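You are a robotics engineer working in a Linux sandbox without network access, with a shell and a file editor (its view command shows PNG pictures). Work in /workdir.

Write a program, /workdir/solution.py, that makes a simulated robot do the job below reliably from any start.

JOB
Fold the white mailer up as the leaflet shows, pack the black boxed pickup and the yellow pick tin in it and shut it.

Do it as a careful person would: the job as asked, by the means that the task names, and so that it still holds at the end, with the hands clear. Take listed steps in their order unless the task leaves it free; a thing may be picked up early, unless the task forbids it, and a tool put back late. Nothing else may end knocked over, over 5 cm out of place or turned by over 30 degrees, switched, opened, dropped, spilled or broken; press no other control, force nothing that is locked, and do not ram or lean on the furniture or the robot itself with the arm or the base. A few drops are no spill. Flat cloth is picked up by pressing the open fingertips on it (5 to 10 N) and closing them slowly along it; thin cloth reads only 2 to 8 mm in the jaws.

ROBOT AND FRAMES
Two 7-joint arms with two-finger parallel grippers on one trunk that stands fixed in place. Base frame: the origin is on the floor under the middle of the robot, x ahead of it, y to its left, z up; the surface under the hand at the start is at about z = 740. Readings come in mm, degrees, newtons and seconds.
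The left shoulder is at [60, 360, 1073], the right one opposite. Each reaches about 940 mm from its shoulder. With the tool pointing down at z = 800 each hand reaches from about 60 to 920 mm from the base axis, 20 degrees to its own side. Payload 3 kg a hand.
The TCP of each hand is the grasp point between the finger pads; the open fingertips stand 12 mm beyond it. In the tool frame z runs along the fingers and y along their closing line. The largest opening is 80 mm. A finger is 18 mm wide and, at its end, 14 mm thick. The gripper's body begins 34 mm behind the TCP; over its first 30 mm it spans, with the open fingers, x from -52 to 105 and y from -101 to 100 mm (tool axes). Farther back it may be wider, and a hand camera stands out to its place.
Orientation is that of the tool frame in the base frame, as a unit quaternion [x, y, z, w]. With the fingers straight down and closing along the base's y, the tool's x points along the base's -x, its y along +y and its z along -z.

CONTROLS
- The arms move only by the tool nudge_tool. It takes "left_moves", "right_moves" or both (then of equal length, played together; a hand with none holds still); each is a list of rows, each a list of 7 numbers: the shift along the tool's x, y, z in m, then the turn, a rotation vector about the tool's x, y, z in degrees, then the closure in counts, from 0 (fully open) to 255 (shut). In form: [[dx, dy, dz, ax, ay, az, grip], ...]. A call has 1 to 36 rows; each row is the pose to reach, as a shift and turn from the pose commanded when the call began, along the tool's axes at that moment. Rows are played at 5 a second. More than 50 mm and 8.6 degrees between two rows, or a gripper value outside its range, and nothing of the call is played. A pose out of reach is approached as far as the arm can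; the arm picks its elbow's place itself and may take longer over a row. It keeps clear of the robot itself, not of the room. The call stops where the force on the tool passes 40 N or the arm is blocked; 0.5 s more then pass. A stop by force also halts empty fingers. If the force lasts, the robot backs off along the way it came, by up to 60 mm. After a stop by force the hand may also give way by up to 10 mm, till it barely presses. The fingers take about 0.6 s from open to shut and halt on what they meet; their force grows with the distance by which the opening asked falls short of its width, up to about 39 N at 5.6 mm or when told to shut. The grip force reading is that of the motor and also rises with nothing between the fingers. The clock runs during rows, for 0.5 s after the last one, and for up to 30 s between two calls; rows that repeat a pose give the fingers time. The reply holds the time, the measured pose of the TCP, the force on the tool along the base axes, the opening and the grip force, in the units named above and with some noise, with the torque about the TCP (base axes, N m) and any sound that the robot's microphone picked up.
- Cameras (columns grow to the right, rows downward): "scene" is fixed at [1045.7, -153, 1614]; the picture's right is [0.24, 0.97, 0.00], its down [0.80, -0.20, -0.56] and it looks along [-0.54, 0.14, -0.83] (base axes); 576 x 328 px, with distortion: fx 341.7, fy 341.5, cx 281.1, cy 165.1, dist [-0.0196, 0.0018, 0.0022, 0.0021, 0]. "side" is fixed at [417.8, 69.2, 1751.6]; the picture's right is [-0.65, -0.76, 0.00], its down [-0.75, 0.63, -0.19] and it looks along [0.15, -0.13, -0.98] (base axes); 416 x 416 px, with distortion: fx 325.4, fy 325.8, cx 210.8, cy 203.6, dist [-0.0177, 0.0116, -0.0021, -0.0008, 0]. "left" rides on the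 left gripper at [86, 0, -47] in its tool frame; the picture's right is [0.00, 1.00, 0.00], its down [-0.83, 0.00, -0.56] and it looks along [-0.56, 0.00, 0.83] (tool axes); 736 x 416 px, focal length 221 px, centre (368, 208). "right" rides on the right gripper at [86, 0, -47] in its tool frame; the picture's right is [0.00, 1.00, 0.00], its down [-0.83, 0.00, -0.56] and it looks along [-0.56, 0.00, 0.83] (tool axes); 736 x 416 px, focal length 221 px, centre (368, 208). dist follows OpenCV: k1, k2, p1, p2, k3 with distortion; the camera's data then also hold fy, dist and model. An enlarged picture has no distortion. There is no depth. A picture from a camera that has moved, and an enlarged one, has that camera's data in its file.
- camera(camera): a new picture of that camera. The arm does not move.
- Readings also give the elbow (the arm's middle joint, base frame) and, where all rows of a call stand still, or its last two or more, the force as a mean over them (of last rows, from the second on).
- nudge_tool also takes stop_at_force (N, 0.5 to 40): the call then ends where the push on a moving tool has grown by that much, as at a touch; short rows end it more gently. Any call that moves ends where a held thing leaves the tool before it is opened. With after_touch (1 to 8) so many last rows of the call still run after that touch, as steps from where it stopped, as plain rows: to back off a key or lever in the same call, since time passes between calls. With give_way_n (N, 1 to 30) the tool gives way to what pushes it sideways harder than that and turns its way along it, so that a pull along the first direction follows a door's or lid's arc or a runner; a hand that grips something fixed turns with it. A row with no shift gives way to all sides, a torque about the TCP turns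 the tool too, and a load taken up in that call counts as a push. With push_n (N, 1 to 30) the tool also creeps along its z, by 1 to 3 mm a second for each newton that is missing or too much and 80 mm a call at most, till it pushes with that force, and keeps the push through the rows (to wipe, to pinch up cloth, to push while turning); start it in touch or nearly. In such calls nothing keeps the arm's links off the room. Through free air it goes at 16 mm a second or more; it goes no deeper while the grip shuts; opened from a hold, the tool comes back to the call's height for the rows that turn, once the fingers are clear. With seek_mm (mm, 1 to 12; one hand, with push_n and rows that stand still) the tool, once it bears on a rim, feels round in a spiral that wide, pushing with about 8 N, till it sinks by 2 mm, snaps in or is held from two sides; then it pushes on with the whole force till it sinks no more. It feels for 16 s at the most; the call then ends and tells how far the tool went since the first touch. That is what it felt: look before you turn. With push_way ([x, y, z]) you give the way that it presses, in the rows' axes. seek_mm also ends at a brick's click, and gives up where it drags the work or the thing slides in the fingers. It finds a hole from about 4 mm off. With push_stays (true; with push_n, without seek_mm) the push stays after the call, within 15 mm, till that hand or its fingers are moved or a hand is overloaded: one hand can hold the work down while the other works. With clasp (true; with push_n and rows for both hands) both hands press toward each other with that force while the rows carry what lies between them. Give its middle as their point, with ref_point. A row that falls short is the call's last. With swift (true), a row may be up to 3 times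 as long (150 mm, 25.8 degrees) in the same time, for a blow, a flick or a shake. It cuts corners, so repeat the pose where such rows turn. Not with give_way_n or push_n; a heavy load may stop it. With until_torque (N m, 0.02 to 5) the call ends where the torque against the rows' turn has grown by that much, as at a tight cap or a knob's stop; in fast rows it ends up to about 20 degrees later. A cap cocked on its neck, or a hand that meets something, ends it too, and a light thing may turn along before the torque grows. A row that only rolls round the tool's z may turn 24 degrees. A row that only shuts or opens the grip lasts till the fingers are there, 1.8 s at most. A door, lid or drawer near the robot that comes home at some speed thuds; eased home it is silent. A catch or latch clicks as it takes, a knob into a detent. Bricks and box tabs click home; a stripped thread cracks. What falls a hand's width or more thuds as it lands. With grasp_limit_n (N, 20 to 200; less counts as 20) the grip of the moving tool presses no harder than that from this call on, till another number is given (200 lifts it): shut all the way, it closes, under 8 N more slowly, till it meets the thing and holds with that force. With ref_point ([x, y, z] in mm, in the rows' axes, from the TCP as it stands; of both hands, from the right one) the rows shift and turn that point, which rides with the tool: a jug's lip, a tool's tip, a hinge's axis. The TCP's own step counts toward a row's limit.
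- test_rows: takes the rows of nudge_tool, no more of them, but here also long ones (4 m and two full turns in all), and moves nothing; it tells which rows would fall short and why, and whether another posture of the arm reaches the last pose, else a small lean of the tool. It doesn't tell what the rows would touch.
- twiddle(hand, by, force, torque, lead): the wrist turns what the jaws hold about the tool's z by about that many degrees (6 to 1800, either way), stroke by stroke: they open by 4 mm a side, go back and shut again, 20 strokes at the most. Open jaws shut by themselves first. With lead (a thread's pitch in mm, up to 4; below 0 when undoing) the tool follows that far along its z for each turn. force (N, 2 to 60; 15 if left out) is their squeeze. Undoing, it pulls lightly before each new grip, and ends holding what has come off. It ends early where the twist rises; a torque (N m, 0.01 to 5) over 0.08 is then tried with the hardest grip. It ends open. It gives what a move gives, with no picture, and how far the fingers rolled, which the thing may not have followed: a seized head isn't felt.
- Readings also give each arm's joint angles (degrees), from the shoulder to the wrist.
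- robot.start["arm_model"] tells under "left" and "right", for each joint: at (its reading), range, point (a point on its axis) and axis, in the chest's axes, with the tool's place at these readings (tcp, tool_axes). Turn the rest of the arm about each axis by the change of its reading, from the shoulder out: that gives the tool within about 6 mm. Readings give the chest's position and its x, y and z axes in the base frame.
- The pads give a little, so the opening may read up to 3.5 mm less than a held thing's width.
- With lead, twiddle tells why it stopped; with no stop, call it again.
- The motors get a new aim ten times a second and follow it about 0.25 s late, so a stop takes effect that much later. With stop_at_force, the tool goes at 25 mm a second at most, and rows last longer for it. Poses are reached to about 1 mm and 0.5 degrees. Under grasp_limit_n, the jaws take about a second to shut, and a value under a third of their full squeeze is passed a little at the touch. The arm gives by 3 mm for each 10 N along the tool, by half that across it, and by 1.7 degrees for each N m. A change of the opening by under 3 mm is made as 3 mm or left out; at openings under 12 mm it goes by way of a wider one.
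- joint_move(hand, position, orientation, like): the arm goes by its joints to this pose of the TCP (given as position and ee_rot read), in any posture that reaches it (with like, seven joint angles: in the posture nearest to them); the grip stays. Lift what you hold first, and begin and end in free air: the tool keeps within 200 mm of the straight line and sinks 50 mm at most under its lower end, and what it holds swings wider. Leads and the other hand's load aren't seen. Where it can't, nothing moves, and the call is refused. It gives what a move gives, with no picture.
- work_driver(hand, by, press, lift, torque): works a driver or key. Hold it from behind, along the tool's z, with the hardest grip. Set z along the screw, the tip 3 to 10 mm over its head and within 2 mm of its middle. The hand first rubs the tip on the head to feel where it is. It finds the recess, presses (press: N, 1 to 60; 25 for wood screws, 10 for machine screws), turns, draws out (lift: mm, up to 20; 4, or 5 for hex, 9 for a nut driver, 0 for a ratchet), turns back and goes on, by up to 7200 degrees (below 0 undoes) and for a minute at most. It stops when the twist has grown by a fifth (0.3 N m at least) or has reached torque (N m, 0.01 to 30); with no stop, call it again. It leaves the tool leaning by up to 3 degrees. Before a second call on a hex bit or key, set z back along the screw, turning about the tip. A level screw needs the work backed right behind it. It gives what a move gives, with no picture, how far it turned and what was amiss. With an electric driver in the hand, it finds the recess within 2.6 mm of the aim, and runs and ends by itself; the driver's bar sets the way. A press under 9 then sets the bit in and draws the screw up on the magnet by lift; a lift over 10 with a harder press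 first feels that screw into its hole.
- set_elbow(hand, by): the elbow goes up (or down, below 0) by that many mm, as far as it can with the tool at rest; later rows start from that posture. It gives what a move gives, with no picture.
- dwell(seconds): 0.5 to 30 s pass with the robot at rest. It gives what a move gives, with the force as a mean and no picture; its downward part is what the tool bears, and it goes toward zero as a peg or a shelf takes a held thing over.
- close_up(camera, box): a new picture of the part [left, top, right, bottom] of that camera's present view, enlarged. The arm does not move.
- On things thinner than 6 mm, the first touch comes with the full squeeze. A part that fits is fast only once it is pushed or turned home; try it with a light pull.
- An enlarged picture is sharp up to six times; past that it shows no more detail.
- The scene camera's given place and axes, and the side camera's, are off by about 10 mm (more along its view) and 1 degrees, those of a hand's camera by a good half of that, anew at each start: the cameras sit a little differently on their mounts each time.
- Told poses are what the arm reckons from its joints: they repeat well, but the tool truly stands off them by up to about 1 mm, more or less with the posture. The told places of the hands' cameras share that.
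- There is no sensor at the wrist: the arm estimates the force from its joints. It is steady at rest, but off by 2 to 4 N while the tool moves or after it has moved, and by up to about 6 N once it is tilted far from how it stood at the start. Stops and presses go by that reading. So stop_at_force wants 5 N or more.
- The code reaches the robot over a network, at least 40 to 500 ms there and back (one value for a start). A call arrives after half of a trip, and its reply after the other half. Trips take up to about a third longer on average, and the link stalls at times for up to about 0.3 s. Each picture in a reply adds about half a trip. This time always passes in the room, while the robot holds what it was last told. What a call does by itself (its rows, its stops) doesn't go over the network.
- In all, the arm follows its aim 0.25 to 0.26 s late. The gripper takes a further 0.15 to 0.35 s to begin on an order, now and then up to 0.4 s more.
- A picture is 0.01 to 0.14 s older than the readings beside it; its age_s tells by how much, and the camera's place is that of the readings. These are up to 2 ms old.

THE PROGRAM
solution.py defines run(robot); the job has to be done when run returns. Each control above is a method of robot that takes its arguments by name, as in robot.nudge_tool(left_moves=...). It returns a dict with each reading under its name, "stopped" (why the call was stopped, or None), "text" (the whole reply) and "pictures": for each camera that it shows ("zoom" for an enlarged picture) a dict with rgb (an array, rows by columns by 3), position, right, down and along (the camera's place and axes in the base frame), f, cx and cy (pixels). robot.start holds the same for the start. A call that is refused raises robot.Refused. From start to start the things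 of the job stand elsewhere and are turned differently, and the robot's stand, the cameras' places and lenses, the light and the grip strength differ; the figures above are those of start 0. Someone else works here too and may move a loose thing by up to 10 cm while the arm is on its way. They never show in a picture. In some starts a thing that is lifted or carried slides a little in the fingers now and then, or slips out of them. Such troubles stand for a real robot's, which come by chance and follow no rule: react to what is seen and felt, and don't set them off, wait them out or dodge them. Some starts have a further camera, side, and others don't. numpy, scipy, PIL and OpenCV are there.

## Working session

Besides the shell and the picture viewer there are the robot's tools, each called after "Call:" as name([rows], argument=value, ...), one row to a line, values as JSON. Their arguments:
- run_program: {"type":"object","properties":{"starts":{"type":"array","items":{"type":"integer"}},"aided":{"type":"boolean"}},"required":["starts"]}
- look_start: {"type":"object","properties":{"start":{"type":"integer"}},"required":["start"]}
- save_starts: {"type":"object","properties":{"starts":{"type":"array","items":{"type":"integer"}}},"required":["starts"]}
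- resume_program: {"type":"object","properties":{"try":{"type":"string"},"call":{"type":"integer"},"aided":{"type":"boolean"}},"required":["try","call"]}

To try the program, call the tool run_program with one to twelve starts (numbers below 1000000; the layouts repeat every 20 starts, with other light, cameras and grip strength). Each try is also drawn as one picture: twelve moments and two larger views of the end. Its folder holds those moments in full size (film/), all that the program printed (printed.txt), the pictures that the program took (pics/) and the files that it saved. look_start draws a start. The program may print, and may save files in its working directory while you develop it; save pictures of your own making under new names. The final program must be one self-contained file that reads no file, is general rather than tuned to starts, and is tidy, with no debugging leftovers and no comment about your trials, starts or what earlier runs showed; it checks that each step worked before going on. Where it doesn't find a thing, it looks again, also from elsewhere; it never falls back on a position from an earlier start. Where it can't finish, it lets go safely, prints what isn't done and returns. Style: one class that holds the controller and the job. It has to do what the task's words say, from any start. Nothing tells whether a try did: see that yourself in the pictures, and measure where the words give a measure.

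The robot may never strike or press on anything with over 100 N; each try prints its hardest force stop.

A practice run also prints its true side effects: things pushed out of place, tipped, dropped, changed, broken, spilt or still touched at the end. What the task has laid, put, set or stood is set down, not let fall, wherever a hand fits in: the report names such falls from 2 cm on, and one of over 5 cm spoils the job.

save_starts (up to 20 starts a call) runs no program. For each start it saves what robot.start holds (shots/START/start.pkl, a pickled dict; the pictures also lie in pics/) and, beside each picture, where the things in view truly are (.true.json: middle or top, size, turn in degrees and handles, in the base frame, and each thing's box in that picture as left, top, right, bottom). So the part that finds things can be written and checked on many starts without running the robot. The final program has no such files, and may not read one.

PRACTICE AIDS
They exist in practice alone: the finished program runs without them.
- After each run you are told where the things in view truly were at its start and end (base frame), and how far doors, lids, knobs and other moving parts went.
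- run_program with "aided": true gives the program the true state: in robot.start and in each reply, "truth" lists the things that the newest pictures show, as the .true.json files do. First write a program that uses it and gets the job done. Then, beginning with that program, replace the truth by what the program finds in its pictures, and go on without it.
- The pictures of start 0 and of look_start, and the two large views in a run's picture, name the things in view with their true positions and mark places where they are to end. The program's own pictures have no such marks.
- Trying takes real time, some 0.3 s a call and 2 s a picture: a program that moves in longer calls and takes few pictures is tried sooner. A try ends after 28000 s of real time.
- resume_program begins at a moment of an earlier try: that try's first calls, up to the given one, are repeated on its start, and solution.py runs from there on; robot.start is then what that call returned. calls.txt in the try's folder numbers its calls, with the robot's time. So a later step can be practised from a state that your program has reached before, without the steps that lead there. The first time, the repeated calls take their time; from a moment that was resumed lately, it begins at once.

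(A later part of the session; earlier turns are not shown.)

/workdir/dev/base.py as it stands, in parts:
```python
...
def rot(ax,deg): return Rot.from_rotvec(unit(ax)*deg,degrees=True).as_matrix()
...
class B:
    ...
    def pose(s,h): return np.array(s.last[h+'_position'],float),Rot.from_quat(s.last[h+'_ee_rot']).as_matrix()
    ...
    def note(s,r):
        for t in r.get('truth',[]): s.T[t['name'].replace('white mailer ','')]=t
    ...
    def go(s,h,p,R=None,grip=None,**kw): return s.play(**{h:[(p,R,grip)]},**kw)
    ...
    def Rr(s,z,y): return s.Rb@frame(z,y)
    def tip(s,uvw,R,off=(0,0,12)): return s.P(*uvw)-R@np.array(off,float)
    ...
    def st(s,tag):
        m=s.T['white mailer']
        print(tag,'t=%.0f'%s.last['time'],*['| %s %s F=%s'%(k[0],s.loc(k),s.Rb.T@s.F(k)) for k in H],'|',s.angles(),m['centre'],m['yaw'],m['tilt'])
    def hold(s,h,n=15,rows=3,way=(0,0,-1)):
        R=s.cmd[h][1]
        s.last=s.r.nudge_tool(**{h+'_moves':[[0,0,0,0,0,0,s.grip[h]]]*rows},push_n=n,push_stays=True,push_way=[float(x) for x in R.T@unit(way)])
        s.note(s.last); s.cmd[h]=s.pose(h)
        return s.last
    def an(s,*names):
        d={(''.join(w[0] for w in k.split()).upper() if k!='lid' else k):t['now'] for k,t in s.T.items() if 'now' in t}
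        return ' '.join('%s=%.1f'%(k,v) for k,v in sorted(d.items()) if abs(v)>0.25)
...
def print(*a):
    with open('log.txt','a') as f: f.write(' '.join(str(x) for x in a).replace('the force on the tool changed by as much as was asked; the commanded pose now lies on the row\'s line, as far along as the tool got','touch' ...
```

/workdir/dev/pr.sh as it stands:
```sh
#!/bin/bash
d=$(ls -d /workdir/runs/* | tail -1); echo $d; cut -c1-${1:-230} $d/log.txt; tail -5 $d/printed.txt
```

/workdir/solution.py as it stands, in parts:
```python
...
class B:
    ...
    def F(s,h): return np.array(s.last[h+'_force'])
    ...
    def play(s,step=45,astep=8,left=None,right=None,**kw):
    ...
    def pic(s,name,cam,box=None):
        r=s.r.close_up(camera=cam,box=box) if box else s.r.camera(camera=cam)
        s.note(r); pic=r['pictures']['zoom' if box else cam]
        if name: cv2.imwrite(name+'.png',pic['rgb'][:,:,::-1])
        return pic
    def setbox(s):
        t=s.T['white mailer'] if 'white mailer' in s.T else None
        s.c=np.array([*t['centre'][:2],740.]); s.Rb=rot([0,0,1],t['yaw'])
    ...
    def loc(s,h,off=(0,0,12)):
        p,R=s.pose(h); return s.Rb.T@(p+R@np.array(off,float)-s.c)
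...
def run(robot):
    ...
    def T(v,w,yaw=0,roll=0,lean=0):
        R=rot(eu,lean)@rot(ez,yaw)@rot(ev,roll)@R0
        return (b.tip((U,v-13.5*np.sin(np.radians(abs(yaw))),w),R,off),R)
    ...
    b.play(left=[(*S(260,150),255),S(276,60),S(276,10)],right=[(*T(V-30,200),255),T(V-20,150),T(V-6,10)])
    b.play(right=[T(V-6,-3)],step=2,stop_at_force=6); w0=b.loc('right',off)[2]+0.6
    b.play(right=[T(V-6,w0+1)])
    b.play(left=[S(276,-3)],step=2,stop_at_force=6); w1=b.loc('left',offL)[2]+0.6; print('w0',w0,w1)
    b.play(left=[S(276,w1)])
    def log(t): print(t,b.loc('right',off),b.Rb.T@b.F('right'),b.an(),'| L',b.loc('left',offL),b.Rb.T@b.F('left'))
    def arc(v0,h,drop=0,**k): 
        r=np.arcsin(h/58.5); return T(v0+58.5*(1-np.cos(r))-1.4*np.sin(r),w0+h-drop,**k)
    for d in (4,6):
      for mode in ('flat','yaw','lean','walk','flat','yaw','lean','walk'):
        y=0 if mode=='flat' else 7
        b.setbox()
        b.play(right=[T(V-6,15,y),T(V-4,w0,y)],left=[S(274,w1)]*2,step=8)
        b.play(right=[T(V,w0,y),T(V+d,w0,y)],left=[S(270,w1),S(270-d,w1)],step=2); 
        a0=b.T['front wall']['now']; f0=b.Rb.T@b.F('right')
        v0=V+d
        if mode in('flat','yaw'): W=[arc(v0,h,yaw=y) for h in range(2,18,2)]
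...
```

```bash
cd /workdir; sh dev/pr.sh 200
```

```text
/workdir/runs/030_start1
STOP stopped in row 7 (right hand): touch
STOP stopped in row 7 (left hand): touch
w0 1.4832227662717286 0.5534746803258258
flat d=4 a0=-0.0 N0=9.3 [  34.6 -111.8   16.1] [  1.1 -10.   -1.4] FW=0.3 TF=1.8 lid=1.9 | L [ 34.4 270.4   2.8] [-1.2 11.2 -1.5]
yaw d=4 a0=-0.0 N0=8.7 [  35.1 -113.    16.2] [ 2.6 -9.8 -0.4] BW=3.1 FW=1.0 TF=1.4 lid=1.6 | L [ 33.5 269.4   2.4] [-0.9 10.6 -0.3]
lean d=4 a0=0.5 N0=10.6 [  34.7 -112.    16.7] [ 1.7 -8.5  1.7] BW=3.2 FW=0.5 TF=1.7 lid=2.4 | L [ 34.2 270.1   2.1] [-0.5  9.3  0.4]
  switch [  35.  -114.3    3.2] [ 1.1 -8.2  0.6] BW=3.2 FW=0.4 TF=1.0 lid=0.8 | L [ 34.4 268.9   2.1] [ 0.9  8.2 -2.1]
  unroll [  35.3 -114.2    2.4] [ 1.1 -9.4  0.2] BW=3.2 FW=0.4 TF=1.0 lid=1.0 | L [ 34.5 269.    2. ] [ 0.   8.7 -2. ]
walk d=4 a0=0.4 N0=9.4 [  35.2 -113.    10.7] [ 0.  -9.9 -0.4] BW=3.2 FW=0.6 TF=1.6 lid=1.9 | L [ 34.3 269.7   2.4] [ 0.3  9.8 -1.7]
flat d=4 a0=0.3 N0=8.3 [  35.1 -111.8   16. ] [  1.3 -11.1   0.3] BW=3.2 FW=0.3 TF=1.9 lid=2.1 | L [ 33.9 270.5   2.2] [-0.1 11.1 -0.9]
yaw d=4 a0=0.1 N0=9.8 [  35.1 -113.    15.9] [ 1.  -9.7  0.2] BW=3.2 FW=0.7 TF=1.3 lid=1.9 | L [ 33.6 269.7   1.9] [-1.5  9.4 -3. ]
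lean d=4 a0=0.2 N0=7.4 [  35.1 -108.8   17.3] [ 1.2  1.3 -0.5] BW=3.2 TF=1.0 | L [ 34.9 265.5   0.6] [-2.9 -1.5 -0.5]
  switch [  34.6 -114.3    3.4] [ 1.1 -6.5 -0.8] BW=3.2 TF=0.9 lid=0.9 | L [ 34.8 269.1   1.9] [-0.7  6.5 -0.2]
  unroll [  34.8 -114.5    3.1] [ 1.2 -6.6 -0.6] BW=3.2 TF=0.9 lid=1.2 | L [ 34.8 268.9   1.8] [-0.3  6.9  0.4]
walk d=4 a0=0.0 N0=8.0 [  35.2 -113.3   10.7] [ 2.1 -9.1 -0.2] BW=3.2 FW=0.6 TF=1.5 lid=2.0 | L [ 34.7 269.6   2.2] [-0.   8.5  0.4]
flat d=6 a0=0.3 N0=15.4 [  35.2 -111.8   15.4] [  1.9 -14.1  -0.6] BW=3.2 FW=0.3 TF=3.4 lid=1.4 | L [ 33.3 270.3   3. ] [ 0.2 14.8 -0.7]
yaw d=6 a0=-0.0 N0=12.6 [  34.6 -112.8   16.3] [  2.5 -11.6   0.4] FW=1.3 TF=2.5 lid=1.2 | L [ 33.5 269.2   2.8] [ 0.1 11.8 -1.2]
lean d=6 a0=0.7 N0=14.0 [  33.8 -112.1   17.5] [  1.2 -10.9  -0.6] BW=3.8 FW=0.7 TF=2.6 lid=2.2 | L [ 33.1 269.4   3.2] [-1.2  9.8 -0.3]
  switch [  34.1 -114.3    3. ] [  1.4 -12.4  -0.2] BW=3.8 TF=1.6 lid=0.7 | L [ 33.9 268.8   2.9] [-0.6  9.7 -0.1]
  unroll [  34.8 -114.     2.2] [  0.9 -11.6  -0.8] BW=3.8 TF=1.6 lid=0.6 | L [ 34.  268.8   2.9] [ 0.6 10.9  0.3]
walk d=6 a0=0.2 N0=12.4 [  34.5 -113.    10.2] [  1.3 -13.9  -0.7] BW=3.8 FW=0.4 TF=2.3 lid=1.2 | L [ 33.8 269.5   3.3] [ 0.7 12.6  0.4]
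flat d=6 a0=-0.0 N0=12.7 [  34.7 -111.6   16.1] [  1.7 -16.8   1.5] BW=3.8 FW=0.9 TF=2.9 lid=1.3 | L [ 33.3 270.2   3.4] [-0.2 14.4 -0.5]
yaw d=6 a0=0.0 N0=12.7 [  34.8 -112.9   15.6] [  2.9 -14.9  -0.3] BW=3.5 FW=1.2 TF=2.3 lid=1.2 | L [ 33.4 269.5   2.7] [-0.6 13.5 -1.1]
lean d=6 a0=0.0 N0=12.7 [  34.7 -112.3   16.5] [  2.  -13.1   0.7] BW=3.6 TF=1.6 lid=1.9 | L [ 33.1 269.    2. ] [-1.3 12.7 -1.7]
  switch [  34.5 -114.2    2.5] [  0.6 -11.7  -0.6] BW=3.6 TF=1.3 lid=0.5 | L [ 33.6 268.3   2.4] [-0.2 11.8 -0.6]
  unroll [  34.6 -114.2    2.8] [  0.4 -12.3  -0.8] BW=3.6 TF=1.4 lid=0.4 | L [ 33.6 268.4   2.3] [ 0.5 12.6 -1.8]
walk d=6 a0=-0.0 N0=12.6 [  34.  -113.5   10.5] [ -0.3 -12.6  -0.4] BW=3.6 TF=2.3 lid=1.0 | L [ 33.5 268.8   2.5] [ 0.6 12.7 -1.2]
```

```bash
cd /workdir; python3 - <<'EOF'
s=open('solution.py').read()
i=s.index("    for d in (4,6):")
s=s[:i]+'''    b.pic('s','side')
    for y,d in ((0,4),(7,4),(0,5)):
        b.setbox()
        b.play(right=[T(V-6,15,y),T(V-4,w0,y)],left=[S(274,w1)]*2,step=8)
        b.play(right=[T(V,w0,y),T(V+d,w0,y)],left=[S(270,w1),S(270-d,w1)],step=2); 
        for h in (10,20,25,30,35,40,50,60,70,80):
            L=280; v=V+d+L-np.sqrt(L*L-h*h)
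            b.play(right=[T(v,w0+h,y)],step=2); b.pic('','side'); log('y%d h%d tilt %s'%(y,h,b.T['white mailer']['tilt']))
            if (b.Rb.T@b.F('right'))[1]>-0.5: break
        p=b.loc('right',off)
        b.play(right=[T(V-6,p[2]+3)],left=[S(274,w1)],step=3); b.pic('','side'); log('rel')
'''
open('solution.py','w').write(s)
EOF
```

```text
(no output)
```

Call:
run_program(starts=[1], aided=true)

```text
start 1: the program ran to its end; ended at 68 s after 62 calls; force stops 0; side effects: none; picture: runs/031_start1/film.png
truly, at the start (base frame, mm): white mailer middle [405.0, 94.0, 741.0], turned -86.0 degrees; black boxed pickup middle [483.0, 349.0, 749.0], turned -71.0 degrees; white mailer inside top [409.0, 94.0, 743.0], turned -86.0 degrees; yellow pick tin middle [458.0, -303.0, 748.0], turned -120.0 degrees; white mailer right back ear middle [494.0, -9.0, 741.0], turned to 0.0 degrees (shut 90.0, open 0.0); white mailer left inner wall middle [393.0, 276.0, 741.0], turned to 0.0 degrees (shut 90.0, open 0.0); white mailer right lid wing middle [577.0, 6.0, 741.0], turned to 0.0 degrees (shut 90.0, open 0.0); white mailer left back ear middle [480.0, 207.0, 741.0], turned to 0.0 degrees (shut 90.0, open 0.0); white mailer right inner wall middle [417.0, -89.0, 741.0], turned to 0.0 degrees (shut 90.0, open 0.0); white mailer left wall top middle [395.0, 244.0, 741.0], turned to 0.0 degrees (shut 90.0, open 0.0); white mailer right wall top middle [415.0, -57.0, 741.0], turned to 0.0 degrees (shut 90.0, open 0.0); white mailer left outer wall middle [397.0, 211.0, 741.0], turned to -0.0 degrees (shut 90.0, open 0.0); white mailer right outer wall middle [413.0, -24.0, 741.0], turned to -0.0 degrees (shut 90.0, open 0.0); white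 mailer left lid wing middle [564.0, 203.0, 741.0], turned to 0.0 degrees (shut 90.0, open 0.0); white mailer back wall middle [488.0, 99.0, 741.0], turned to -0.0 degrees (shut 90.0, open 0.0); white mailer left front ear middle [316.0, 196.0, 741.0], turned to -0.0 degrees (shut 90.0, open 0.0)
truly, at the end (base frame, mm): white mailer middle [388.0, 93.0, 742.0], turned -86.0 degrees; black boxed pickup middle [483.0, 349.0, 749.0], turned -71.0 degrees; white mailer inside top [392.0, 93.0, 743.0], turned -86.0 degrees; yellow pick tin middle [458.0, -303.0, 748.0], turned -120.0 degrees; white mailer tuck flap middle [631.0, 110.0, 742.0], turned to 1.2 degrees (shut 90.0, open 0.0); white mailer front wall middle [305.0, 87.0, 742.0], turned to 0.4 degrees (shut 90.0, open 0.0); white mailer right front ear middle [314.0, -21.0, 742.0], turned to 0.3 degrees (shut 90.0, open 0.0); white mailer lid middle [553.0, 105.0, 742.0], turned to -0.1 degrees (shut 90.0, open 0.0); white mailer right lid wing middle [560.0, 6.0, 742.0], turned to 0.2 degrees (shut 90.0, open 0.0); white mailer left front ear middle [299.0, 196.0, 742.0], turned to 0.4 degrees (shut 90.0, open 0.0); white mailer right outer wall middle [396.0, -25.0, 742.0], turned to 0.1 degrees (shut 90.0, open 0.0); white mailer left lid wing middle [547.0, 203.0, 742.0], turned to 1.0 degrees (shut 90.0, open 0.0); mailer leaflet middle [843.0, 5.0, 873.0], turned -92.0 degrees; white mailer right wall top middle [398.0, -57.0, 742.0], turned to 0.5 degrees (shut 90.0, open 0.0); white mailer back wall middle [471.0, 99.0, 742.0], turned to 0.0 degrees (shut 90.0, open 0.0); white mailer left outer wall middle [380.0, 211.0, 742.0], turned to 0.5 degrees (shut 90.0, open 0.0)
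truly, parts that move: white mailer right back ear turns from 90 (shut) to 0 (open) degrees: 0 at the start, 0 to 0 on the way, 0 at the end; white mailer left inner wall turns from 90 (shut) to 0 (open) degrees: 0 at the start, 0 to 0 on the way, 0 at the end; white mailer right lid wing turns from 90 (shut) to 0 (open) degrees: 0 at the start, 0 to 0.2 on the way, 0.2 at the end; white mailer left back ear turns from 90 (shut) to 0 (open) degrees: 0 at the start, 0 to 0 on the way, 0 at the end; white mailer right inner wall turns from 90 (shut) to 0 (open) degrees: 0 at the start, 0 to 0.8 on the way, 0.7 at the end; white mailer left wall top turns from 90 (shut) to 0 (open) degrees: 0 at the start, 0 to 0 on the way, 0 at the end; white mailer right wall top turns from 90 (shut) to 0 (open) degrees: 0 at the start, 0 to 0.8 on the way, 0.5 at the end; white mailer left outer wall turns from 90 (shut) to 0 (open) degrees: -0 at the start, -0 to 0.5 on the way, 0.5 at the end
```

```bash
cd /workdir; sh dev/pr.sh 200
```

```text
/workdir/runs/031_start1
STOP stopped in row 7 (right hand): touch
STOP stopped in row 7 (left hand): touch
w0 1.1832413059383724 0.5538450164446885
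y0 h10 tilt 3 [  34.4 -112.6    9.2] [ 0.9 -9.6 -1.3] TF=1.0 lid=1.4 | L [ 33.8 269.8   2.5] [-1.7  9.2 -0.2]
y0 h20 tilt 0 [  34.6 -107.8   20.5] [ 0.9  0.4 -0.4] FW=0.5 TF=0.5 lid=-0.3 | L [ 35.  265.5   0.4] [ 0.9 -0.2  0.1]
rel [  34.5 -118.3   23. ] [ 1.6  0.8 -1.1] FW=0.5 TF=0.5 lid=-0.3 | L [ 34.6 274.3   0.1] [-2.3 -0.4  1. ]
y7 h10 tilt 3 [  34.5 -113.6    9.1] [ 1.1 -8.9 -1.1] FW=0.4 TF=0.8 lid=1.3 | L [ 33.9 269.3   1.4] [-1.  8. -1.]
y7 h20 tilt 6 [  35.  -112.8   19.4] [ 3.2 -8.6  0.3] BW=3.2 FW=0.5 TF=1.6 lid=2.6 | L [ 33.9 269.3   1.5] [-0.7  8.4 -1.5]
y7 h25 tilt 7 [  35.2 -112.5   25.2] [ 2.5 -7.   0.3] BW=3.8 FW=0.5 TF=1.8 lid=3.4 | L [ 34.  268.8   1.1] [-0.7  7.6 -1.2]
y7 h30 tilt 8 [  34.8 -112.5   29. ] [ 2.5 -7.4  1.2] BW=4.4 FW=0.7 TF=1.8 lid=4.0 | L [ 34.  268.7   1.2] [-0.9  6.7 -0.5]
y7 h35 tilt 10 [  35.3 -111.2   34.6] [ 1.7 -7.2  0.9] BW=5.4 FW=1.2 TF=2.0 lid=4.6 | L [ 34.  268.8   1.3] [-1.1  7.3 -0.9]
y7 h40 tilt 11 [  35.  -110.7   39.5] [ 2.5 -7.5  1.4] BW=6.0 FW=1.6 TF=2.0 lid=5.2 | L [ 34.1 268.7   1.3] [-0.8  6.8 -0.6]
y7 h50 tilt 14 [  35.2 -108.5   49.7] [ 1.6 -5.9  1.8] BW=7.7 FW=2.5 TF=1.8 lid=6.4 | L [ 34.1 268.6   1.2] [-0.8  6.7 -1. ]
y7 h60 tilt 17 [  34.9 -105.7   59.9] [ 1.6 -5.2  0.8] BW=9.1 FW=3.2 TF=1.7 lid=8.2 | L [ 34.1 268.5   1.2] [-1.   6.3 -1. ]
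y7 h70 tilt 20 [  34.8 -103.    70.1] [ 1.8 -4.7 -0.4] BW=10.2 FW=3.6 TF=1.6 lid=10.0 | L [ 34.2 268.3   1.2] [-1.1  5.  -0.9]
y7 h80 tilt 23 [  34.9 -100.2   80.7] [ 2.8 -4.4  1.2] BW=10.9 FW=3.8 TF=1.8 lid=11.4 | L [ 34.2 267.9   0.9] [-0.8  3.6 -0.7]
rel [  34.6 -118.1   83.1] [ 1.3  2.3 -0.4] FW=0.4 LFE=0.8 LLW=1.1 RFE=0.6 RIW=0.8 ROW=0.6 RWT=0.8 TF=0.9 | L [ 35.2 273.6   0.7] [-1.4 -0.9 -1.9]
y0 h10 tilt 3 [  34.3 -113.     9.1] [  0.1 -13.3  -1.4] FW=0.3 LFE=0.8 LLW=1.1 LOW=0.4 RFE=0.6 RIW=0.8 ROW=0.5 RWT=0.8 TF=1.8 lid=1.3 | L [ 34.  269.8   3.2] [-1.  10.6 -1.3]
y0 h20 tilt 7 [  34.3 -111.7   19.4] [  0.6 -11.6   0.9] FW=1.3 LFE=0.8 LLW=1.1 LOW=0.4 RFE=0.6 RIW=0.8 ROW=0.5 RWT=0.8 TF=2.9 lid=2.8 | L [ 33.8 269.7   3.1] [-1.9 10.8 -0.9]
y0 h25 tilt 9 [  34.7 -111.2   24.6] [  0.9 -10.6   0.5] FW=1.7 LFE=0.8 LLW=1.1 LOW=0.4 RFE=0.6 RIW=0.8 ROW=0.5 RWT=0.8 TF=3.2 lid=3.1 | L [ 33.9 269.5   3. ] [-1.9 10.  -1. ]
y0 h30 tilt 10 [  35.1 -110.5   29.4] [  1.6 -10.2   0.8] FW=2.3 LFE=0.8 LLW=1.1 LOW=0.4 RFE=0.6 RIW=0.8 ROW=0.5 RWT=0.8 TF=3.3 lid=3.6 | L [ 34.3 269.3   2.9] [-2.   9.6 -1.1]
y0 h35 tilt 13 [  34.2 -109.5   35.4] [ 2.2 -9.7 -0.2] FW=2.7 LFE=0.8 LLW=1.1 LOW=0.4 RFE=0.6 RIW=0.8 ROW=0.5 RWT=0.8 TF=3.5 lid=4.9 | L [ 34.3 268.7   2.6] [-1.9  8.2 -1. ]
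y0 h40 tilt 14 [  34.5 -108.7   39.7] [ 2.1 -7.9 -0.3] FW=3.0 LFE=0.8 LLW=1.1 LOW=0.4 RFE=0.6 RIW=0.8 ROW=0.5 RWT=0.8 TF=3.6 lid=5.5 | L [ 34.3 268.6   2.5] [-2.2  8.3 -1.6]
y0 h50 tilt 17 [  34.7 -106.3   50.3] [ 0.9 -7.6  1.5] FW=3.8 LFE=0.8 LLW=1.1 LOW=0.4 RFE=0.6 RIW=0.8 ROW=0.5 RWT=0.8 TF=3.6 lid=7.0 | L [ 34.3 268.4   2.6] [-2.1  7.7 -1.5]
y0 h60 tilt 19 [  34.1 -104.    60.1] [ 1.4 -6.5  1. ] FW=4.0 LFE=0.8 LLW=1.1 LOW=0.4 RFE=0.6 RIW=0.8 ROW=0.5 RWT=0.8 TF=3.3 lid=8.9 | L [ 34.5 267.7   2.1] [-1.9  6.2 -1.4]
y0 h70 tilt 22 [  34.1 -100.6   70.4] [ 1.5 -6.5  0.5] FW=4.6 LFE=0.8 LLW=1.1 LOW=0.4 RFE=0.6 RIW=0.8 ROW=0.5 RWT=0.8 TF=3.1 lid=10.7 | L [ 34.6 267.2   1.9] [-1.8  5.2 -1.4]
y0 h80 tilt 25 [ 35.  -97.4  80.7] [ 0.8 -3.8 -0.3] FW=4.6 LFE=0.8 LLW=1.1 LOW=0.4 RFE=0.6 RIW=0.7 ROW=0.5 RWT=0.8 TF=2.7 lid=12.8 | L [ 34.6 266.5   1.7] [-2.1  3.4 -1.4]
rel [  34.5 -118.    83.2] [ 1.9  1.7 -0.4] FW=0.4 LFE=0.4 LLW=1.0 LOW=0.5 RFE=0.3 RIW=0.7 RWT=0.5 TF=1.2 | L [ 34.8 273.4   0.6] [-0.2 -0.7 -1. ]
```

```bash
cd /workdir
cat dev/base.py > solution.py; cat >> solution.py <<'EOF'
def run(robot):
    b=B(robot); b.setbox()
    R0=b.Rr([0,0,-1],[-1,0,0])     # tool x = -v
    RL=b.Rr([0,-0.25,-1],[1,0,0])
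    off=(-8.7,0,11.6); U=35; V=-112.5
    ev=b.Rb[:,1]; ez=b.Rb[:,2]; eu=b.Rb[:,0]
    def T(v,w,yaw=0,roll=0,lean=0):
        R=rot(eu,lean)@rot(ez,yaw)@rot(ev,roll)@R0
        return (b.tip((U,v-13.5*np.sin(np.radians(abs(yaw))),w),R,off),R)
    p=b.tip((U,35,150),RL)
    b.last=robot.joint_move(hand='left',position=p.tolist(),orientation=Rot.from_matrix(RL).as_quat().tolist(),like=[20,20,15,125,-10,45,-140]); b.cmd['left']=b.pose('left')
    print(b.last['left_joint angles'])
    b.play(left=[(b.tip((U,35,150),RL),RL,110),(b.tip((U,35,100),RL),RL,110),(b.tip((U,35,14),RL),RL,110)],right=[(*T(V-30,200),255),T(V-20,150),T(V-4,10)])
    print(b.last['left_joint angles'],b.last['right_joint angles'])
    b.play(right=[T(V-4,-3)],step=2,stop_at_force=6); w0=b.loc('right',off)[2]+0.6; print('w0',w0)
    b.play(right=[T(V-4,w0+1)])
    b.go('left',b.tip((U,35,0),RL),step=2,stop_at_force=6)
    b.hold('left',20,way=b.Rb@[0,-0.25,-0.97])
    b.play(right=[T(V-3,w0,7)],step=2); b.st('low')
    def log(t): print(t,b.loc('right',off),b.Rb.T@b.F('right'),b.an(),'| L',b.loc('left'),b.Rb.T@b.F('left'),b.T['white mailer']['centre'])
    v0=V+3.2
    b.play(right=[T(V,w0,7),T(v0,w0,7)],step=1); log('in')
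    b.play(right=[T(v0,w0+2.3,7,-10)]*2,astep=3); log('roll')
    b.play(right=[T(v0,w0+2.3,0,-10),T(v0,w0+2.3,-7,-10)],astep=3); log('switch')
    b.play(right=[T(v0,w0+2.3,-7,0)],astep=3); log('unroll')
    def arc(a,d=0): 
        r=np.radians(a); return T(v0+58.5*(1-np.cos(r))-1.4*np.sin(r),w0-4.6+58.5*np.sin(r)-d,-7*max(0,1-(a-7)/10),0,min(15,(a-7)*1.5))
    a0=7
    for a in (10,14,18,22,26,30,35,40,45,50,55,60):
        b.play(right=[arc(x,max(0,x-35)*0.3) for x in np.linspace(a0,a,4)[1:]]+[arc(a,max(0,a-35)*0.3)]*2); a0=a
        log('arc%d'%a)
        if a>6 and b.T['front wall']['now']<a-10: return
    b.pic('a','scene');b.pic('b','side')
    b.play(right=[T(-86,36,lean=15),T(-105,30,lean=15),T(-125,25,lean=15)],step=5); log('rel')
    a=b.T['front wall']['now']
    if a<20: return
    b.play(right=[T(-125,12)],step=15)
    for v in (-100,-90): b.play(right=[T(v,12+(v+105)*.8)],step=5); log('push')
    b.play(right=[T(-85,28),T(-80,35)],step=5); log('push')
    for v in(-70,-56,-45,-35,-25):
        b.play(right=[T(v,35)]*3,step=4); log('push')
        b.play(right=[T(v-35,35)],step=8); log('rel')
    b.last=robot.dwell(seconds=20); b.note(b.last); log('wait')
EOF
```

```text
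(no output)
```

Call:
run_program(starts=[1], aided=true)

```text
start 1: the program ran to its end; ended at 21 s after 13 calls; force stops 0; side effects: none; picture: runs/032_start1/film.png
truly, at the start (base frame, mm): white mailer middle [405.0, 94.0, 741.0], turned -86.0 degrees; black boxed pickup middle [483.0, 349.0, 749.0], turned -71.0 degrees; white mailer inside top [409.0, 94.0, 743.0], turned -86.0 degrees; yellow pick tin middle [458.0, -303.0, 748.0], turned -120.0 degrees; white mailer right back ear middle [494.0, -9.0, 741.0], turned to 0.0 degrees (shut 90.0, open 0.0); white mailer left inner wall middle [393.0, 276.0, 741.0], turned to 0.0 degrees (shut 90.0, open 0.0); white mailer right lid wing middle [577.0, 6.0, 741.0], turned to 0.0 degrees (shut 90.0, open 0.0); white mailer left back ear middle [480.0, 207.0, 741.0], turned to 0.0 degrees (shut 90.0, open 0.0); white mailer right inner wall middle [417.0, -89.0, 741.0], turned to 0.0 degrees (shut 90.0, open 0.0); white mailer left wall top middle [395.0, 244.0, 741.0], turned to 0.0 degrees (shut 90.0, open 0.0); white mailer right wall top middle [415.0, -57.0, 741.0], turned to 0.0 degrees (shut 90.0, open 0.0); white mailer left outer wall middle [397.0, 211.0, 741.0], turned to -0.0 degrees (shut 90.0, open 0.0); white mailer right outer wall middle [413.0, -24.0, 741.0], turned to -0.0 degrees (shut 90.0, open 0.0); white mailer left lid wing middle [564.0, 203.0, 741.0], turned to 0.0 degrees (shut 90.0, open 0.0); white mailer back wall middle [488.0, 99.0, 741.0], turned to -0.0 degrees (shut 90.0, open 0.0); white mailer left front ear middle [316.0, 196.0, 741.0], turned to -0.0 degrees (shut 90.0, open 0.0)
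truly, at the end (base frame, mm): white mailer middle [405.0, 94.0, 741.0], turned -86.0 degrees; black boxed pickup middle [483.0, 349.0, 749.0], turned -71.0 degrees; white mailer inside top [409.0, 94.0, 743.0], turned -86.0 degrees; yellow pick tin middle [458.0, -303.0, 748.0], turned -120.0 degrees; white mailer back wall middle [488.0, 99.0, 741.0], turned to -0.0 degrees (shut 90.0, open 0.0); white mailer right outer wall middle [413.0, -24.0, 741.0], turned to -0.0 degrees (shut 90.0, open 0.0); white mailer right back ear middle [494.0, -9.0, 741.0], turned to 0.0 degrees (shut 90.0, open 0.0); white mailer front wall middle [322.0, 88.0, 741.0], turned to 0.0 degrees (shut 90.0, open 0.0); white mailer right wall top middle [415.0, -57.0, 741.0], turned to 0.0 degrees (shut 90.0, open 0.0); white mailer right front ear middle [330.0, -20.0, 741.0], turned to -0.0 degrees (shut 90.0, open 0.0); white mailer lid middle [570.0, 105.0, 741.0], turned to -0.0 degrees (shut 90.0, open 0.0); white mailer left back ear middle [480.0, 207.0, 741.0], turned to 0.0 degrees (shut 90.0, open 0.0); white mailer left outer wall middle [397.0, 211.0, 741.0], turned to -0.0 degrees (shut 90.0, open 0.0); white mailer right inner wall middle [417.0, -89.0, 741.0], turned to 0.0 degrees (shut 90.0, open 0.0); white mailer right lid wing middle [577.0, 6.0, 741.0], turned to 0.0 degrees (shut 90.0, open 0.0); white mailer left front ear middle [316.0, 196.0, 741.0], turned to -0.0 degrees (shut 90.0, open 0.0)
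truly, parts that move: white mailer right back ear turns from 90 (shut) to 0 (open) degrees: 0 at the start, 0 to 0 on the way, 0 at the end; white mailer left inner wall turns from 90 (shut) to 0 (open) degrees: 0 at the start, 0 to 0 on the way, 0 at the end; white mailer right lid wing turns from 90 (shut) to 0 (open) degrees: 0 at the start, 0 to 0 on the way, 0 at the end; white mailer left back ear turns from 90 (shut) to 0 (open) degrees: 0 at the start, 0 to 0 on the way, 0 at the end; white mailer right inner wall turns from 90 (shut) to 0 (open) degrees: 0 at the start, 0 to 0 on the way, 0 at the end; white mailer left wall top turns from 90 (shut) to 0 (open) degrees: 0 at the start, 0 to 0 on the way, 0 at the end; white mailer right wall top turns from 90 (shut) to 0 (open) degrees: 0 at the start, 0 to 0 on the way, 0 at the end; white mailer left outer wall turns from 90 (shut) to 0 (open) degrees: -0 at the start, -0 to -0 on the way, -0 at the end
```

```bash
cd /workdir; sh dev/pr.sh 200
```

```text
/workdir/runs/032_start1
[9.2, 11.1, 26.2, 131.7, 5.1, 49.2, -144.3]
SHORT right hand out of reach, approached as far as the arm can: row 2 (row 2: the arm would meet the other arm; short by 39.0 mm and 0.0 degrees)
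[8.9, 8.8, 26.8, 136.1, 6.1, 43.0, -146.7] [24.0, 2.9, 6.3, 129.9, 2.4, 47.5, 31.9]
SHORT right hand out of reach, approached as far as the arm can: row 3 (row 3: the arm would meet the other arm; short by 5.0 mm and 0.0 degrees)
w0 225.99206230696706
SHORT right hand out of reach, approached as far as the arm can: row 1 (row 1: the arm would meet the other arm; short by 45.0 mm and 1.0 degrees)
STOP stopped in row 5 (left hand): the force on the tool changed by as much as was asked (hand on the other arm); the commanded pose now lies on the row's line, as far along as the tool got
SHORT right hand out of reach, approached as far as the arm can: row 19 (row 19: the arm would meet the other arm; short by 4.0 mm and 0.0 degrees)
low t=15 | l [ 32.3  21.7 110.4] F=[-1.2 -1.1  0.7] | r [172.8  61.7 222.7] F=[ 0.9  1.2 -0.5] |  [405.0, 94.0, 741.0] -86.0 0
SHORT right hand out of reach, approached as far as the arm can: row 5 (row 5: the arm would meet the other arm; short by 4.0 mm and 0.0 degrees)
in [173.1  69.5 222.7] [ 1.5  1.1 -0.7]  | L [ 32.4  21.7 110.4] [-1.2 -1.   0.7] [405.0, 94.0, 741.0]
SHORT right hand out of reach, approached as far as the arm can: row 1 (row 1: the arm would meet the other arm; short by 38.0 mm and 3.0 degrees)
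roll [173.1  69.5 222.7] [ 1.4  1.  -0.7]  | L [ 32.3  21.7 110.4] [-1.2 -1.   0.6] [405.0, 94.0, 741.0]
SHORT right hand out of reach, approached as far as the arm can: row 1 (row 1: the arm would meet the other arm; short by 38.0 mm and 2.0 degrees)
switch [173.1  69.5 222.7] [ 1.4  1.1 -0.7]  | L [ 32.3  21.7 110.4] [-1.2 -1.   0.7] [405.0, 94.0, 741.0]
SHORT right hand out of reach, approached as far as the arm can: row 1 (row 1: the arm would meet the other arm; short by 38.0 mm and 0.0 degrees)
unroll [173.1  69.5 222.7] [ 1.5  1.  -0.7]  | L [ 32.3  21.7 110.4] [-1.2 -1.   0.7] [405.0, 94.0, 741.0]
SHORT right hand out of reach, approached as far as the arm can: row 1 (row 1: the arm would meet the other arm; short by 38.0 mm and 1.0 degrees)
arc10 [173.1  69.5 222.7] [ 1.5  1.  -0.7]  | L [ 32.4  21.7 110.4] [-1.2 -1.   0.7] [405.0, 94.0, 741.0]
SHORT right hand out of reach, approached as far as the arm can: row 1 (row 1: the arm would meet the other arm; short by 38.0 mm and 1.0 degrees)
arc14 [173.1  69.5 222.7] [ 1.5  1.1 -0.7]  | L [ 32.3  21.7 110.4] [-1.2 -1.   0.6] [405.0, 94.0, 741.0]
```

```bash
cd /workdir; python3 - <<'EOF'
s=open('solution.py').read()
s=s.replace("    p=b.tip((U,35,150),RL)\n","    b.play(right=[(*T(V-30,200),255),T(V-20,150),T(V-4,10)])\n    p=b.tip((-100,100,150),RL)\n")
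s=s.replace("b.play(left=[(b.tip((U,35,150),RL),RL,110),(b.tip((U,35,100),RL),RL,110),(b.tip((U,35,14),RL),RL,110)],right=[(*T(V-30,200),255),T(V-20,150),T(V-4,10)])","b.play(left=[(b.tip((U,60,50),RL),RL,110),(b.tip((U,35,14),RL),RL,110)])")
open('solution.py','w').write(s)
EOF
```

```text
(no output)
```

Call:
run_program(starts=[1], aided=true)

```text
start 1: the program ran to its end; ended at 31 s after 16 calls; force stops 0; side effects: mailer is still touched; mailer front is still touched; picture: runs/033_start1/film.png
truly, at the start (base frame, mm): white mailer middle [405.0, 94.0, 741.0], turned -86.0 degrees; black boxed pickup middle [483.0, 349.0, 749.0], turned -71.0 degrees; white mailer inside top [409.0, 94.0, 743.0], turned -86.0 degrees; yellow pick tin middle [458.0, -303.0, 748.0], turned -120.0 degrees; white mailer right back ear middle [494.0, -9.0, 741.0], turned to 0.0 degrees (shut 90.0, open 0.0); white mailer left inner wall middle [393.0, 276.0, 741.0], turned to 0.0 degrees (shut 90.0, open 0.0); white mailer right lid wing middle [577.0, 6.0, 741.0], turned to 0.0 degrees (shut 90.0, open 0.0); white mailer left back ear middle [480.0, 207.0, 741.0], turned to 0.0 degrees (shut 90.0, open 0.0); white mailer right inner wall middle [417.0, -89.0, 741.0], turned to 0.0 degrees (shut 90.0, open 0.0); white mailer left wall top middle [395.0, 244.0, 741.0], turned to 0.0 degrees (shut 90.0, open 0.0); white mailer right wall top middle [415.0, -57.0, 741.0], turned to 0.0 degrees (shut 90.0, open 0.0); white mailer left outer wall middle [397.0, 211.0, 741.0], turned to -0.0 degrees (shut 90.0, open 0.0); white mailer right outer wall middle [413.0, -24.0, 741.0], turned to -0.0 degrees (shut 90.0, open 0.0); white mailer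 left lid wing middle [564.0, 203.0, 741.0], turned to 0.0 degrees (shut 90.0, open 0.0); white mailer back wall middle [488.0, 99.0, 741.0], turned to -0.0 degrees (shut 90.0, open 0.0); white mailer left front ear middle [316.0, 196.0, 741.0], turned to -0.0 degrees (shut 90.0, open 0.0)
truly, at the end (base frame, mm): white mailer middle [408.0, 93.0, 745.0], turned -86.0 degrees; black boxed pickup middle [483.0, 349.0, 749.0], turned -71.0 degrees; white mailer inside top [412.0, 93.0, 747.0], turned -86.0 degrees; yellow pick tin middle [458.0, -303.0, 748.0], turned -120.0 degrees; white mailer front wall middle [326.0, 87.0, 756.0], turned to 9.7 degrees (shut 90.0, open 0.0); white mailer back wall middle [491.0, 98.0, 741.0], turned to 4.2 degrees (shut 90.0, open 0.0); white mailer right front ear middle [334.0, -21.0, 756.0], turned to 0.0 degrees (shut 90.0, open 0.0); white mailer right back ear middle [497.0, -10.0, 741.0], turned to 0.0 degrees (shut 90.0, open 0.0); white mailer right outer wall middle [416.0, -25.0, 746.0], turned to 0.8 degrees (shut 90.0, open 0.0); white mailer right wall top middle [418.0, -58.0, 746.0], turned to -0.0 degrees (shut 90.0, open 0.0); white mailer lid middle [573.0, 104.0, 742.0], turned to -0.0 degrees (shut 90.0, open 0.0); white mailer right lid wing middle [580.0, 6.0, 742.0], turned to 0.0 degrees (shut 90.0, open 0.0); white mailer left front ear middle [320.0, 196.0, 756.0], turned to -0.0 degrees (shut 90.0, open 0.0); white mailer left back ear middle [482.0, 207.0, 741.0], turned to 0.0 degrees (shut 90.0, open 0.0); white mailer right inner wall middle [420.0, -90.0, 747.0], turned to -0.0 degrees (shut 90.0, open 0.0); white mailer left outer wall middle [400.0, 211.0, 746.0], turned to 0.8 degrees (shut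 90.0, open 0.0)
truly, parts that move: white mailer right back ear turns from 90 (shut) to 0 (open) degrees: 0 at the start, 0 to 0 on the way, 0 at the end; white mailer left inner wall turns from 90 (shut) to 0 (open) degrees: 0 at the start, 0 to 0 on the way, 0 at the end; white mailer right lid wing turns from 90 (shut) to 0 (open) degrees: 0 at the start, 0 to 0 on the way, 0 at the end; white mailer left back ear turns from 90 (shut) to 0 (open) degrees: 0 at the start, 0 to 0 on the way, 0 at the end; white mailer right inner wall turns from 90 (shut) to 0 (open) degrees: 0 at the start, 0 to 0 on the way, -0 at the end; white mailer left wall top turns from 90 (shut) to 0 (open) degrees: 0 at the start, 0 to 0 on the way, 0 at the end; white mailer right wall top turns from 90 (shut) to 0 (open) degrees: 0 at the start, 0 to 0 on the way, -0 at the end; white mailer left outer wall turns from 90 (shut) to 0 (open) degrees: -0 at the start, -0 to 0.8 on the way, 0.8 at the end
```

```bash
cd /workdir; sh dev/pr.sh 200
```

```text
/workdir/runs/033_start1
[1.9, 8.6, 16.5, 133.6, 3.5, 51.1, -159.9]
[22.6, 28.8, 12.6, 130.4, 5.2, 32.6, -146.7] [45.2, 26.3, 12.4, 140.6, -21.6, 14.6, 73.5]
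STOP stopped in row 7 (right hand): touch
w0 1.283222766271683
STOP stopped in row 7 (left hand): touch
low t=17 | l [34.7 34.2  4.7] F=[-5.2 -4.2 20.9] | r [  35.9 -126.5    0.2] F=[-0.3  0.7  0.2] |  [405.0, 94.0, 741.0] -86.0 0
SHORT right hand out of reach, approached as far as the arm can: row 7 (row 7: the arm would meet the other arm; short by 3.0 mm and 0.0 degrees)
in [  34.7 -115.2    1. ] [-0.   1.3  0. ]  | L [34.7 34.3  4.7] [-5.3 -4.4 21.4] [405.0, 94.0, 741.0]
roll [  36.  -112.4    2.9] [ 3.1 -4.3  0.4] FW=4.0 | L [35.4 35.1  4.5] [-4.4 -2.1 21.9] [406.0, 93.0, 742.0]
switch [  35.2 -112.5    2.9] [ 2.8 -5.8 -1. ] FW=4.0 | L [35.5 35.3  4.5] [-4.3 -1.6 21.7] [406.0, 93.0, 742.0]
SHORT right hand out of reach, approached as far as the arm can: row 4 (row 4: the arm would meet the other arm; short by 1.0 mm and 3.0 degrees)
unroll [  34.8 -112.6    2.5] [ 2.3 -5.8 -1.4] FW=5.0 | L [35.6 35.4  4.5] [-4.2 -1.5 21.9] [406.0, 93.0, 742.0]
SHORT right hand out of reach, approached as far as the arm can: row 1 (row 1: the arm would meet the other arm; short by 3.0 mm and 4.0 degrees)
arc10 [  34.9 -112.6    2.5] [ 2.3 -5.7 -1.5] FW=5.0 | L [35.6 35.4  4.5] [-4.3 -1.4 21.8] [406.0, 93.0, 742.0]
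arc14 [  35.7 -109.3   11. ] [ 3.2 -7.3 -1.7] BW=2.2 FW=7.9 LOW=0.4 ROW=0.5 | L [36.1 36.7  4.9] [-2.4  0.9 21.9] [407.0, 93.0, 744.0]
arc18 [  35.4 -108.3   15.5] [ 3.1 -6.6 -0.8] BW=3.3 FW=9.0 LOW=0.6 ROW=0.6 | L [36.1 37.   5.2] [ 0.2  2.  20.5] [408.0, 93.0, 745.0]
arc22 [  35.3 -107.7   18.8] [ 2.4 -9.4 -1. ] BW=4.2 FW=9.7 LOW=0.8 ROW=0.8 | L [36.  37.1  5.3] [-1.9  2.2 20.7] [408.0, 93.0, 745.0]
```

```bash
cd /workdir
cat dev/base.py > solution.py; cat >> solution.py <<'EOF'
def run(robot):
    b=B(robot); b.setbox()
    ev=b.Rb[:,1]; ez=b.Rb[:,2]; eu=b.Rb[:,0]
    RL=b.Rr([0.25,0,-0.97],[0,1,0])
    R0=b.Rr([0,0,-1],[0,-1,0])
    off=(-8.7,0,11.6); V=-79; U=134.5
    def T(u,w,yaw=0,roll=0,lean=0):
        R=rot(ev,lean)@rot(ez,yaw)@rot(-eu,roll)@R0
        return (b.tip((u+13.5*np.sin(np.radians(abs(yaw))),V,w),R,off),R)
    b.play(left=[(b.tip((-60,V,150),RL),RL,170),(b.tip((10,V,14),RL),RL,170)],right=[(*T(160,150),255),T(U+4,10)])
    b.play(right=[T(U+4,-3)],step=2,stop_at_force=6); w0=b.loc('right',off)[2]+0.6; print('w0',w0)
    b.play(right=[T(U+4,w0+1)])
    b.go('left',b.tip((10,V,0),RL),step=2,stop_at_force=6)
    b.hold('left',18,way=b.Rb@[0.2,0,-0.97])
    b.play(right=[T(U+3,w0,7)],step=2); b.st('low')
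    def log(t): print(t,b.loc('right',off),b.Rb.T@b.F('right'),b.an(),'| L',b.loc('left'),b.Rb.T@b.F('left'),b.T['white mailer']['centre'])
    u0=U-2.5
    b.play(right=[T(U,w0,7),T(u0,w0,7)],step=1); log('in')
    b.play(right=[T(u0,w0+2.1,7,-9)]*2,astep=3); log('roll')
    b.play(right=[T(u0,w0+2.1,0,-9),T(u0,w0+2.1,-7,-9)],astep=3); log('switch')
    b.play(right=[T(u0,w0+2.1,-7,0)],astep=3); log('unroll')
    def arc(a,d=0): 
        r=np.radians(a); return T(u0-49.5*(1-np.cos(r))+1.4*np.sin(r),w0-4.2+49.5*np.sin(r)-d,-7*max(0,1-(a-7)/10),0,min(12,(a-7)*1.5))
    a0=7
    for a in (12,18,24,30,40,50,60):
        b.play(right=[arc(x,max(0,x-35)*0.3) for x in np.linspace(a0,a,4)[1:]]+[arc(a,max(0,a-35)*0.3)]*2); a0=a
        log('arc%d'%a)
        if a>6 and b.T['right front ear']['now']<a-10: return
    b.play(right=[T(112,28,lean=12),T(125,22,lean=12),T(140,15,lean=12)],step=3); log('rel')
    if b.T['right front ear']['now']<15: return
    b.play(right=[T(140,6,lean=10),T(125,10,lean=10),T(112,20,lean=10),T(105,30,lean=10)],step=4); log('push')
    for u in(95,86,78,70,60,50,45):
        b.play(right=[T(u,30 if u>55 else 20,lean=10)]*3,step=4); log('push')
        b.play(right=[T(u+38,30,lean=10)],step=5); log('rel')
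    b.last=robot.dwell(seconds=20); b.note(b.last); log('wait')
    b.last=robot.dwell(seconds=30); b.note(b.last); log('wait')
EOF
```

```text
(no output)
```

Call:
run_program(starts=[1], aided=true)

```text
start 1: the program ran to its end; ended at 121 s after 35 calls; force stops 0; side effects: mailer is still touched; mailer front is still touched; mailer right front ear is still touched; picture: runs/034_start1/film.png
truly, at the start (base frame, mm): white mailer middle [405.0, 94.0, 741.0], turned -86.0 degrees; black boxed pickup middle [483.0, 349.0, 749.0], turned -71.0 degrees; white mailer inside top [409.0, 94.0, 743.0], turned -86.0 degrees; yellow pick tin middle [458.0, -303.0, 748.0], turned -120.0 degrees; white mailer right back ear middle [494.0, -9.0, 741.0], turned to 0.0 degrees (shut 90.0, open 0.0); white mailer left inner wall middle [393.0, 276.0, 741.0], turned to 0.0 degrees (shut 90.0, open 0.0); white mailer right lid wing middle [577.0, 6.0, 741.0], turned to 0.0 degrees (shut 90.0, open 0.0); white mailer left back ear middle [480.0, 207.0, 741.0], turned to 0.0 degrees (shut 90.0, open 0.0); white mailer right inner wall middle [417.0, -89.0, 741.0], turned to 0.0 degrees (shut 90.0, open 0.0); white mailer left wall top middle [395.0, 244.0, 741.0], turned to 0.0 degrees (shut 90.0, open 0.0); white mailer right wall top middle [415.0, -57.0, 741.0], turned to 0.0 degrees (shut 90.0, open 0.0); white mailer left outer wall middle [397.0, 211.0, 741.0], turned to -0.0 degrees (shut 90.0, open 0.0); white mailer right outer wall middle [413.0, -24.0, 741.0], turned to -0.0 degrees (shut 90.0, open 0.0); white mailer left lid wing middle [564.0, 203.0, 741.0], turned to 0.0 degrees (shut 90.0, open 0.0); white mailer back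 wall middle [488.0, 99.0, 741.0], turned to -0.0 degrees (shut 90.0, open 0.0); white mailer left front ear middle [316.0, 196.0, 741.0], turned to -0.0 degrees (shut 90.0, open 0.0)
truly, at the end (base frame, mm): white mailer middle [405.0, 94.0, 742.0], turned -86.0 degrees; black boxed pickup middle [483.0, 349.0, 749.0], turned -71.0 degrees; white mailer inside top [409.0, 94.0, 743.0], turned -86.0 degrees; yellow pick tin middle [458.0, -303.0, 748.0], turned -120.0 degrees; white mailer front wall middle [322.0, 88.0, 741.0], turned to -0.0 degrees (shut 90.0, open 0.0); white mailer right front ear middle [328.0, 8.0, 765.0], turned to 101.2 degrees (shut 90.0, open 0.0); white mailer right outer wall middle [413.0, -24.0, 742.0], turned to 0.0 degrees (shut 90.0, open 0.0); white mailer right wall top middle [415.0, -57.0, 742.0], turned to -0.0 degrees (shut 90.0, open 0.0); white mailer left front ear middle [316.0, 197.0, 742.0], turned to 0.0 degrees (shut 90.0, open 0.0); white mailer right inner wall middle [417.0, -89.0, 742.0], turned to 0.0 degrees (shut 90.0, open 0.0); white mailer left outer wall middle [397.0, 211.0, 742.0], turned to 0.0 degrees (shut 90.0, open 0.0); white mailer back wall middle [488.0, 99.0, 742.0], turned to -0.0 degrees (shut 90.0, open 0.0); white mailer right back ear middle [494.0, -9.0, 742.0], turned to -0.0 degrees (shut 90.0, open 0.0); white mailer left wall top middle [395.0, 244.0, 742.0], turned to -0.0 degrees (shut 90.0, open 0.0); white mailer left back ear middle [480.0, 207.0, 742.0], turned to -0.0 degrees (shut 90.0, open 0.0); white mailer left inner wall middle [393.0, 276.0, 742.0], turned to -0.0 degrees (shut 90.0, open 0.0)
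truly, parts that move: white mailer right back ear turns from 90 (shut) to 0 (open) degrees: 0 at the start, 0 to 0 on the way, -0 at the end; white mailer left inner wall turns from 90 (shut) to 0 (open) degrees: 0 at the start, 0 to 0 on the way, -0 at the end; white mailer right lid wing turns from 90 (shut) to 0 (open) degrees: 0 at the start, 0 to 0 on the way, 0 at the end; white mailer left back ear turns from 90 (shut) to 0 (open) degrees: 0 at the start, 0 to 0 on the way, -0 at the end; white mailer right inner wall turns from 90 (shut) to 0 (open) degrees: 0 at the start, 0 to 0 on the way, 0 at the end; white mailer left wall top turns from 90 (shut) to 0 (open) degrees: 0 at the start, 0 to 0 on the way, -0 at the end; white mailer right wall top turns from 90 (shut) to 0 (open) degrees: 0 at the start, 0 to 0 on the way, -0 at the end; white mailer left outer wall turns from 90 (shut) to 0 (open) degrees: -0 at the start, -0 to -0 on the way, 0 at the end
```

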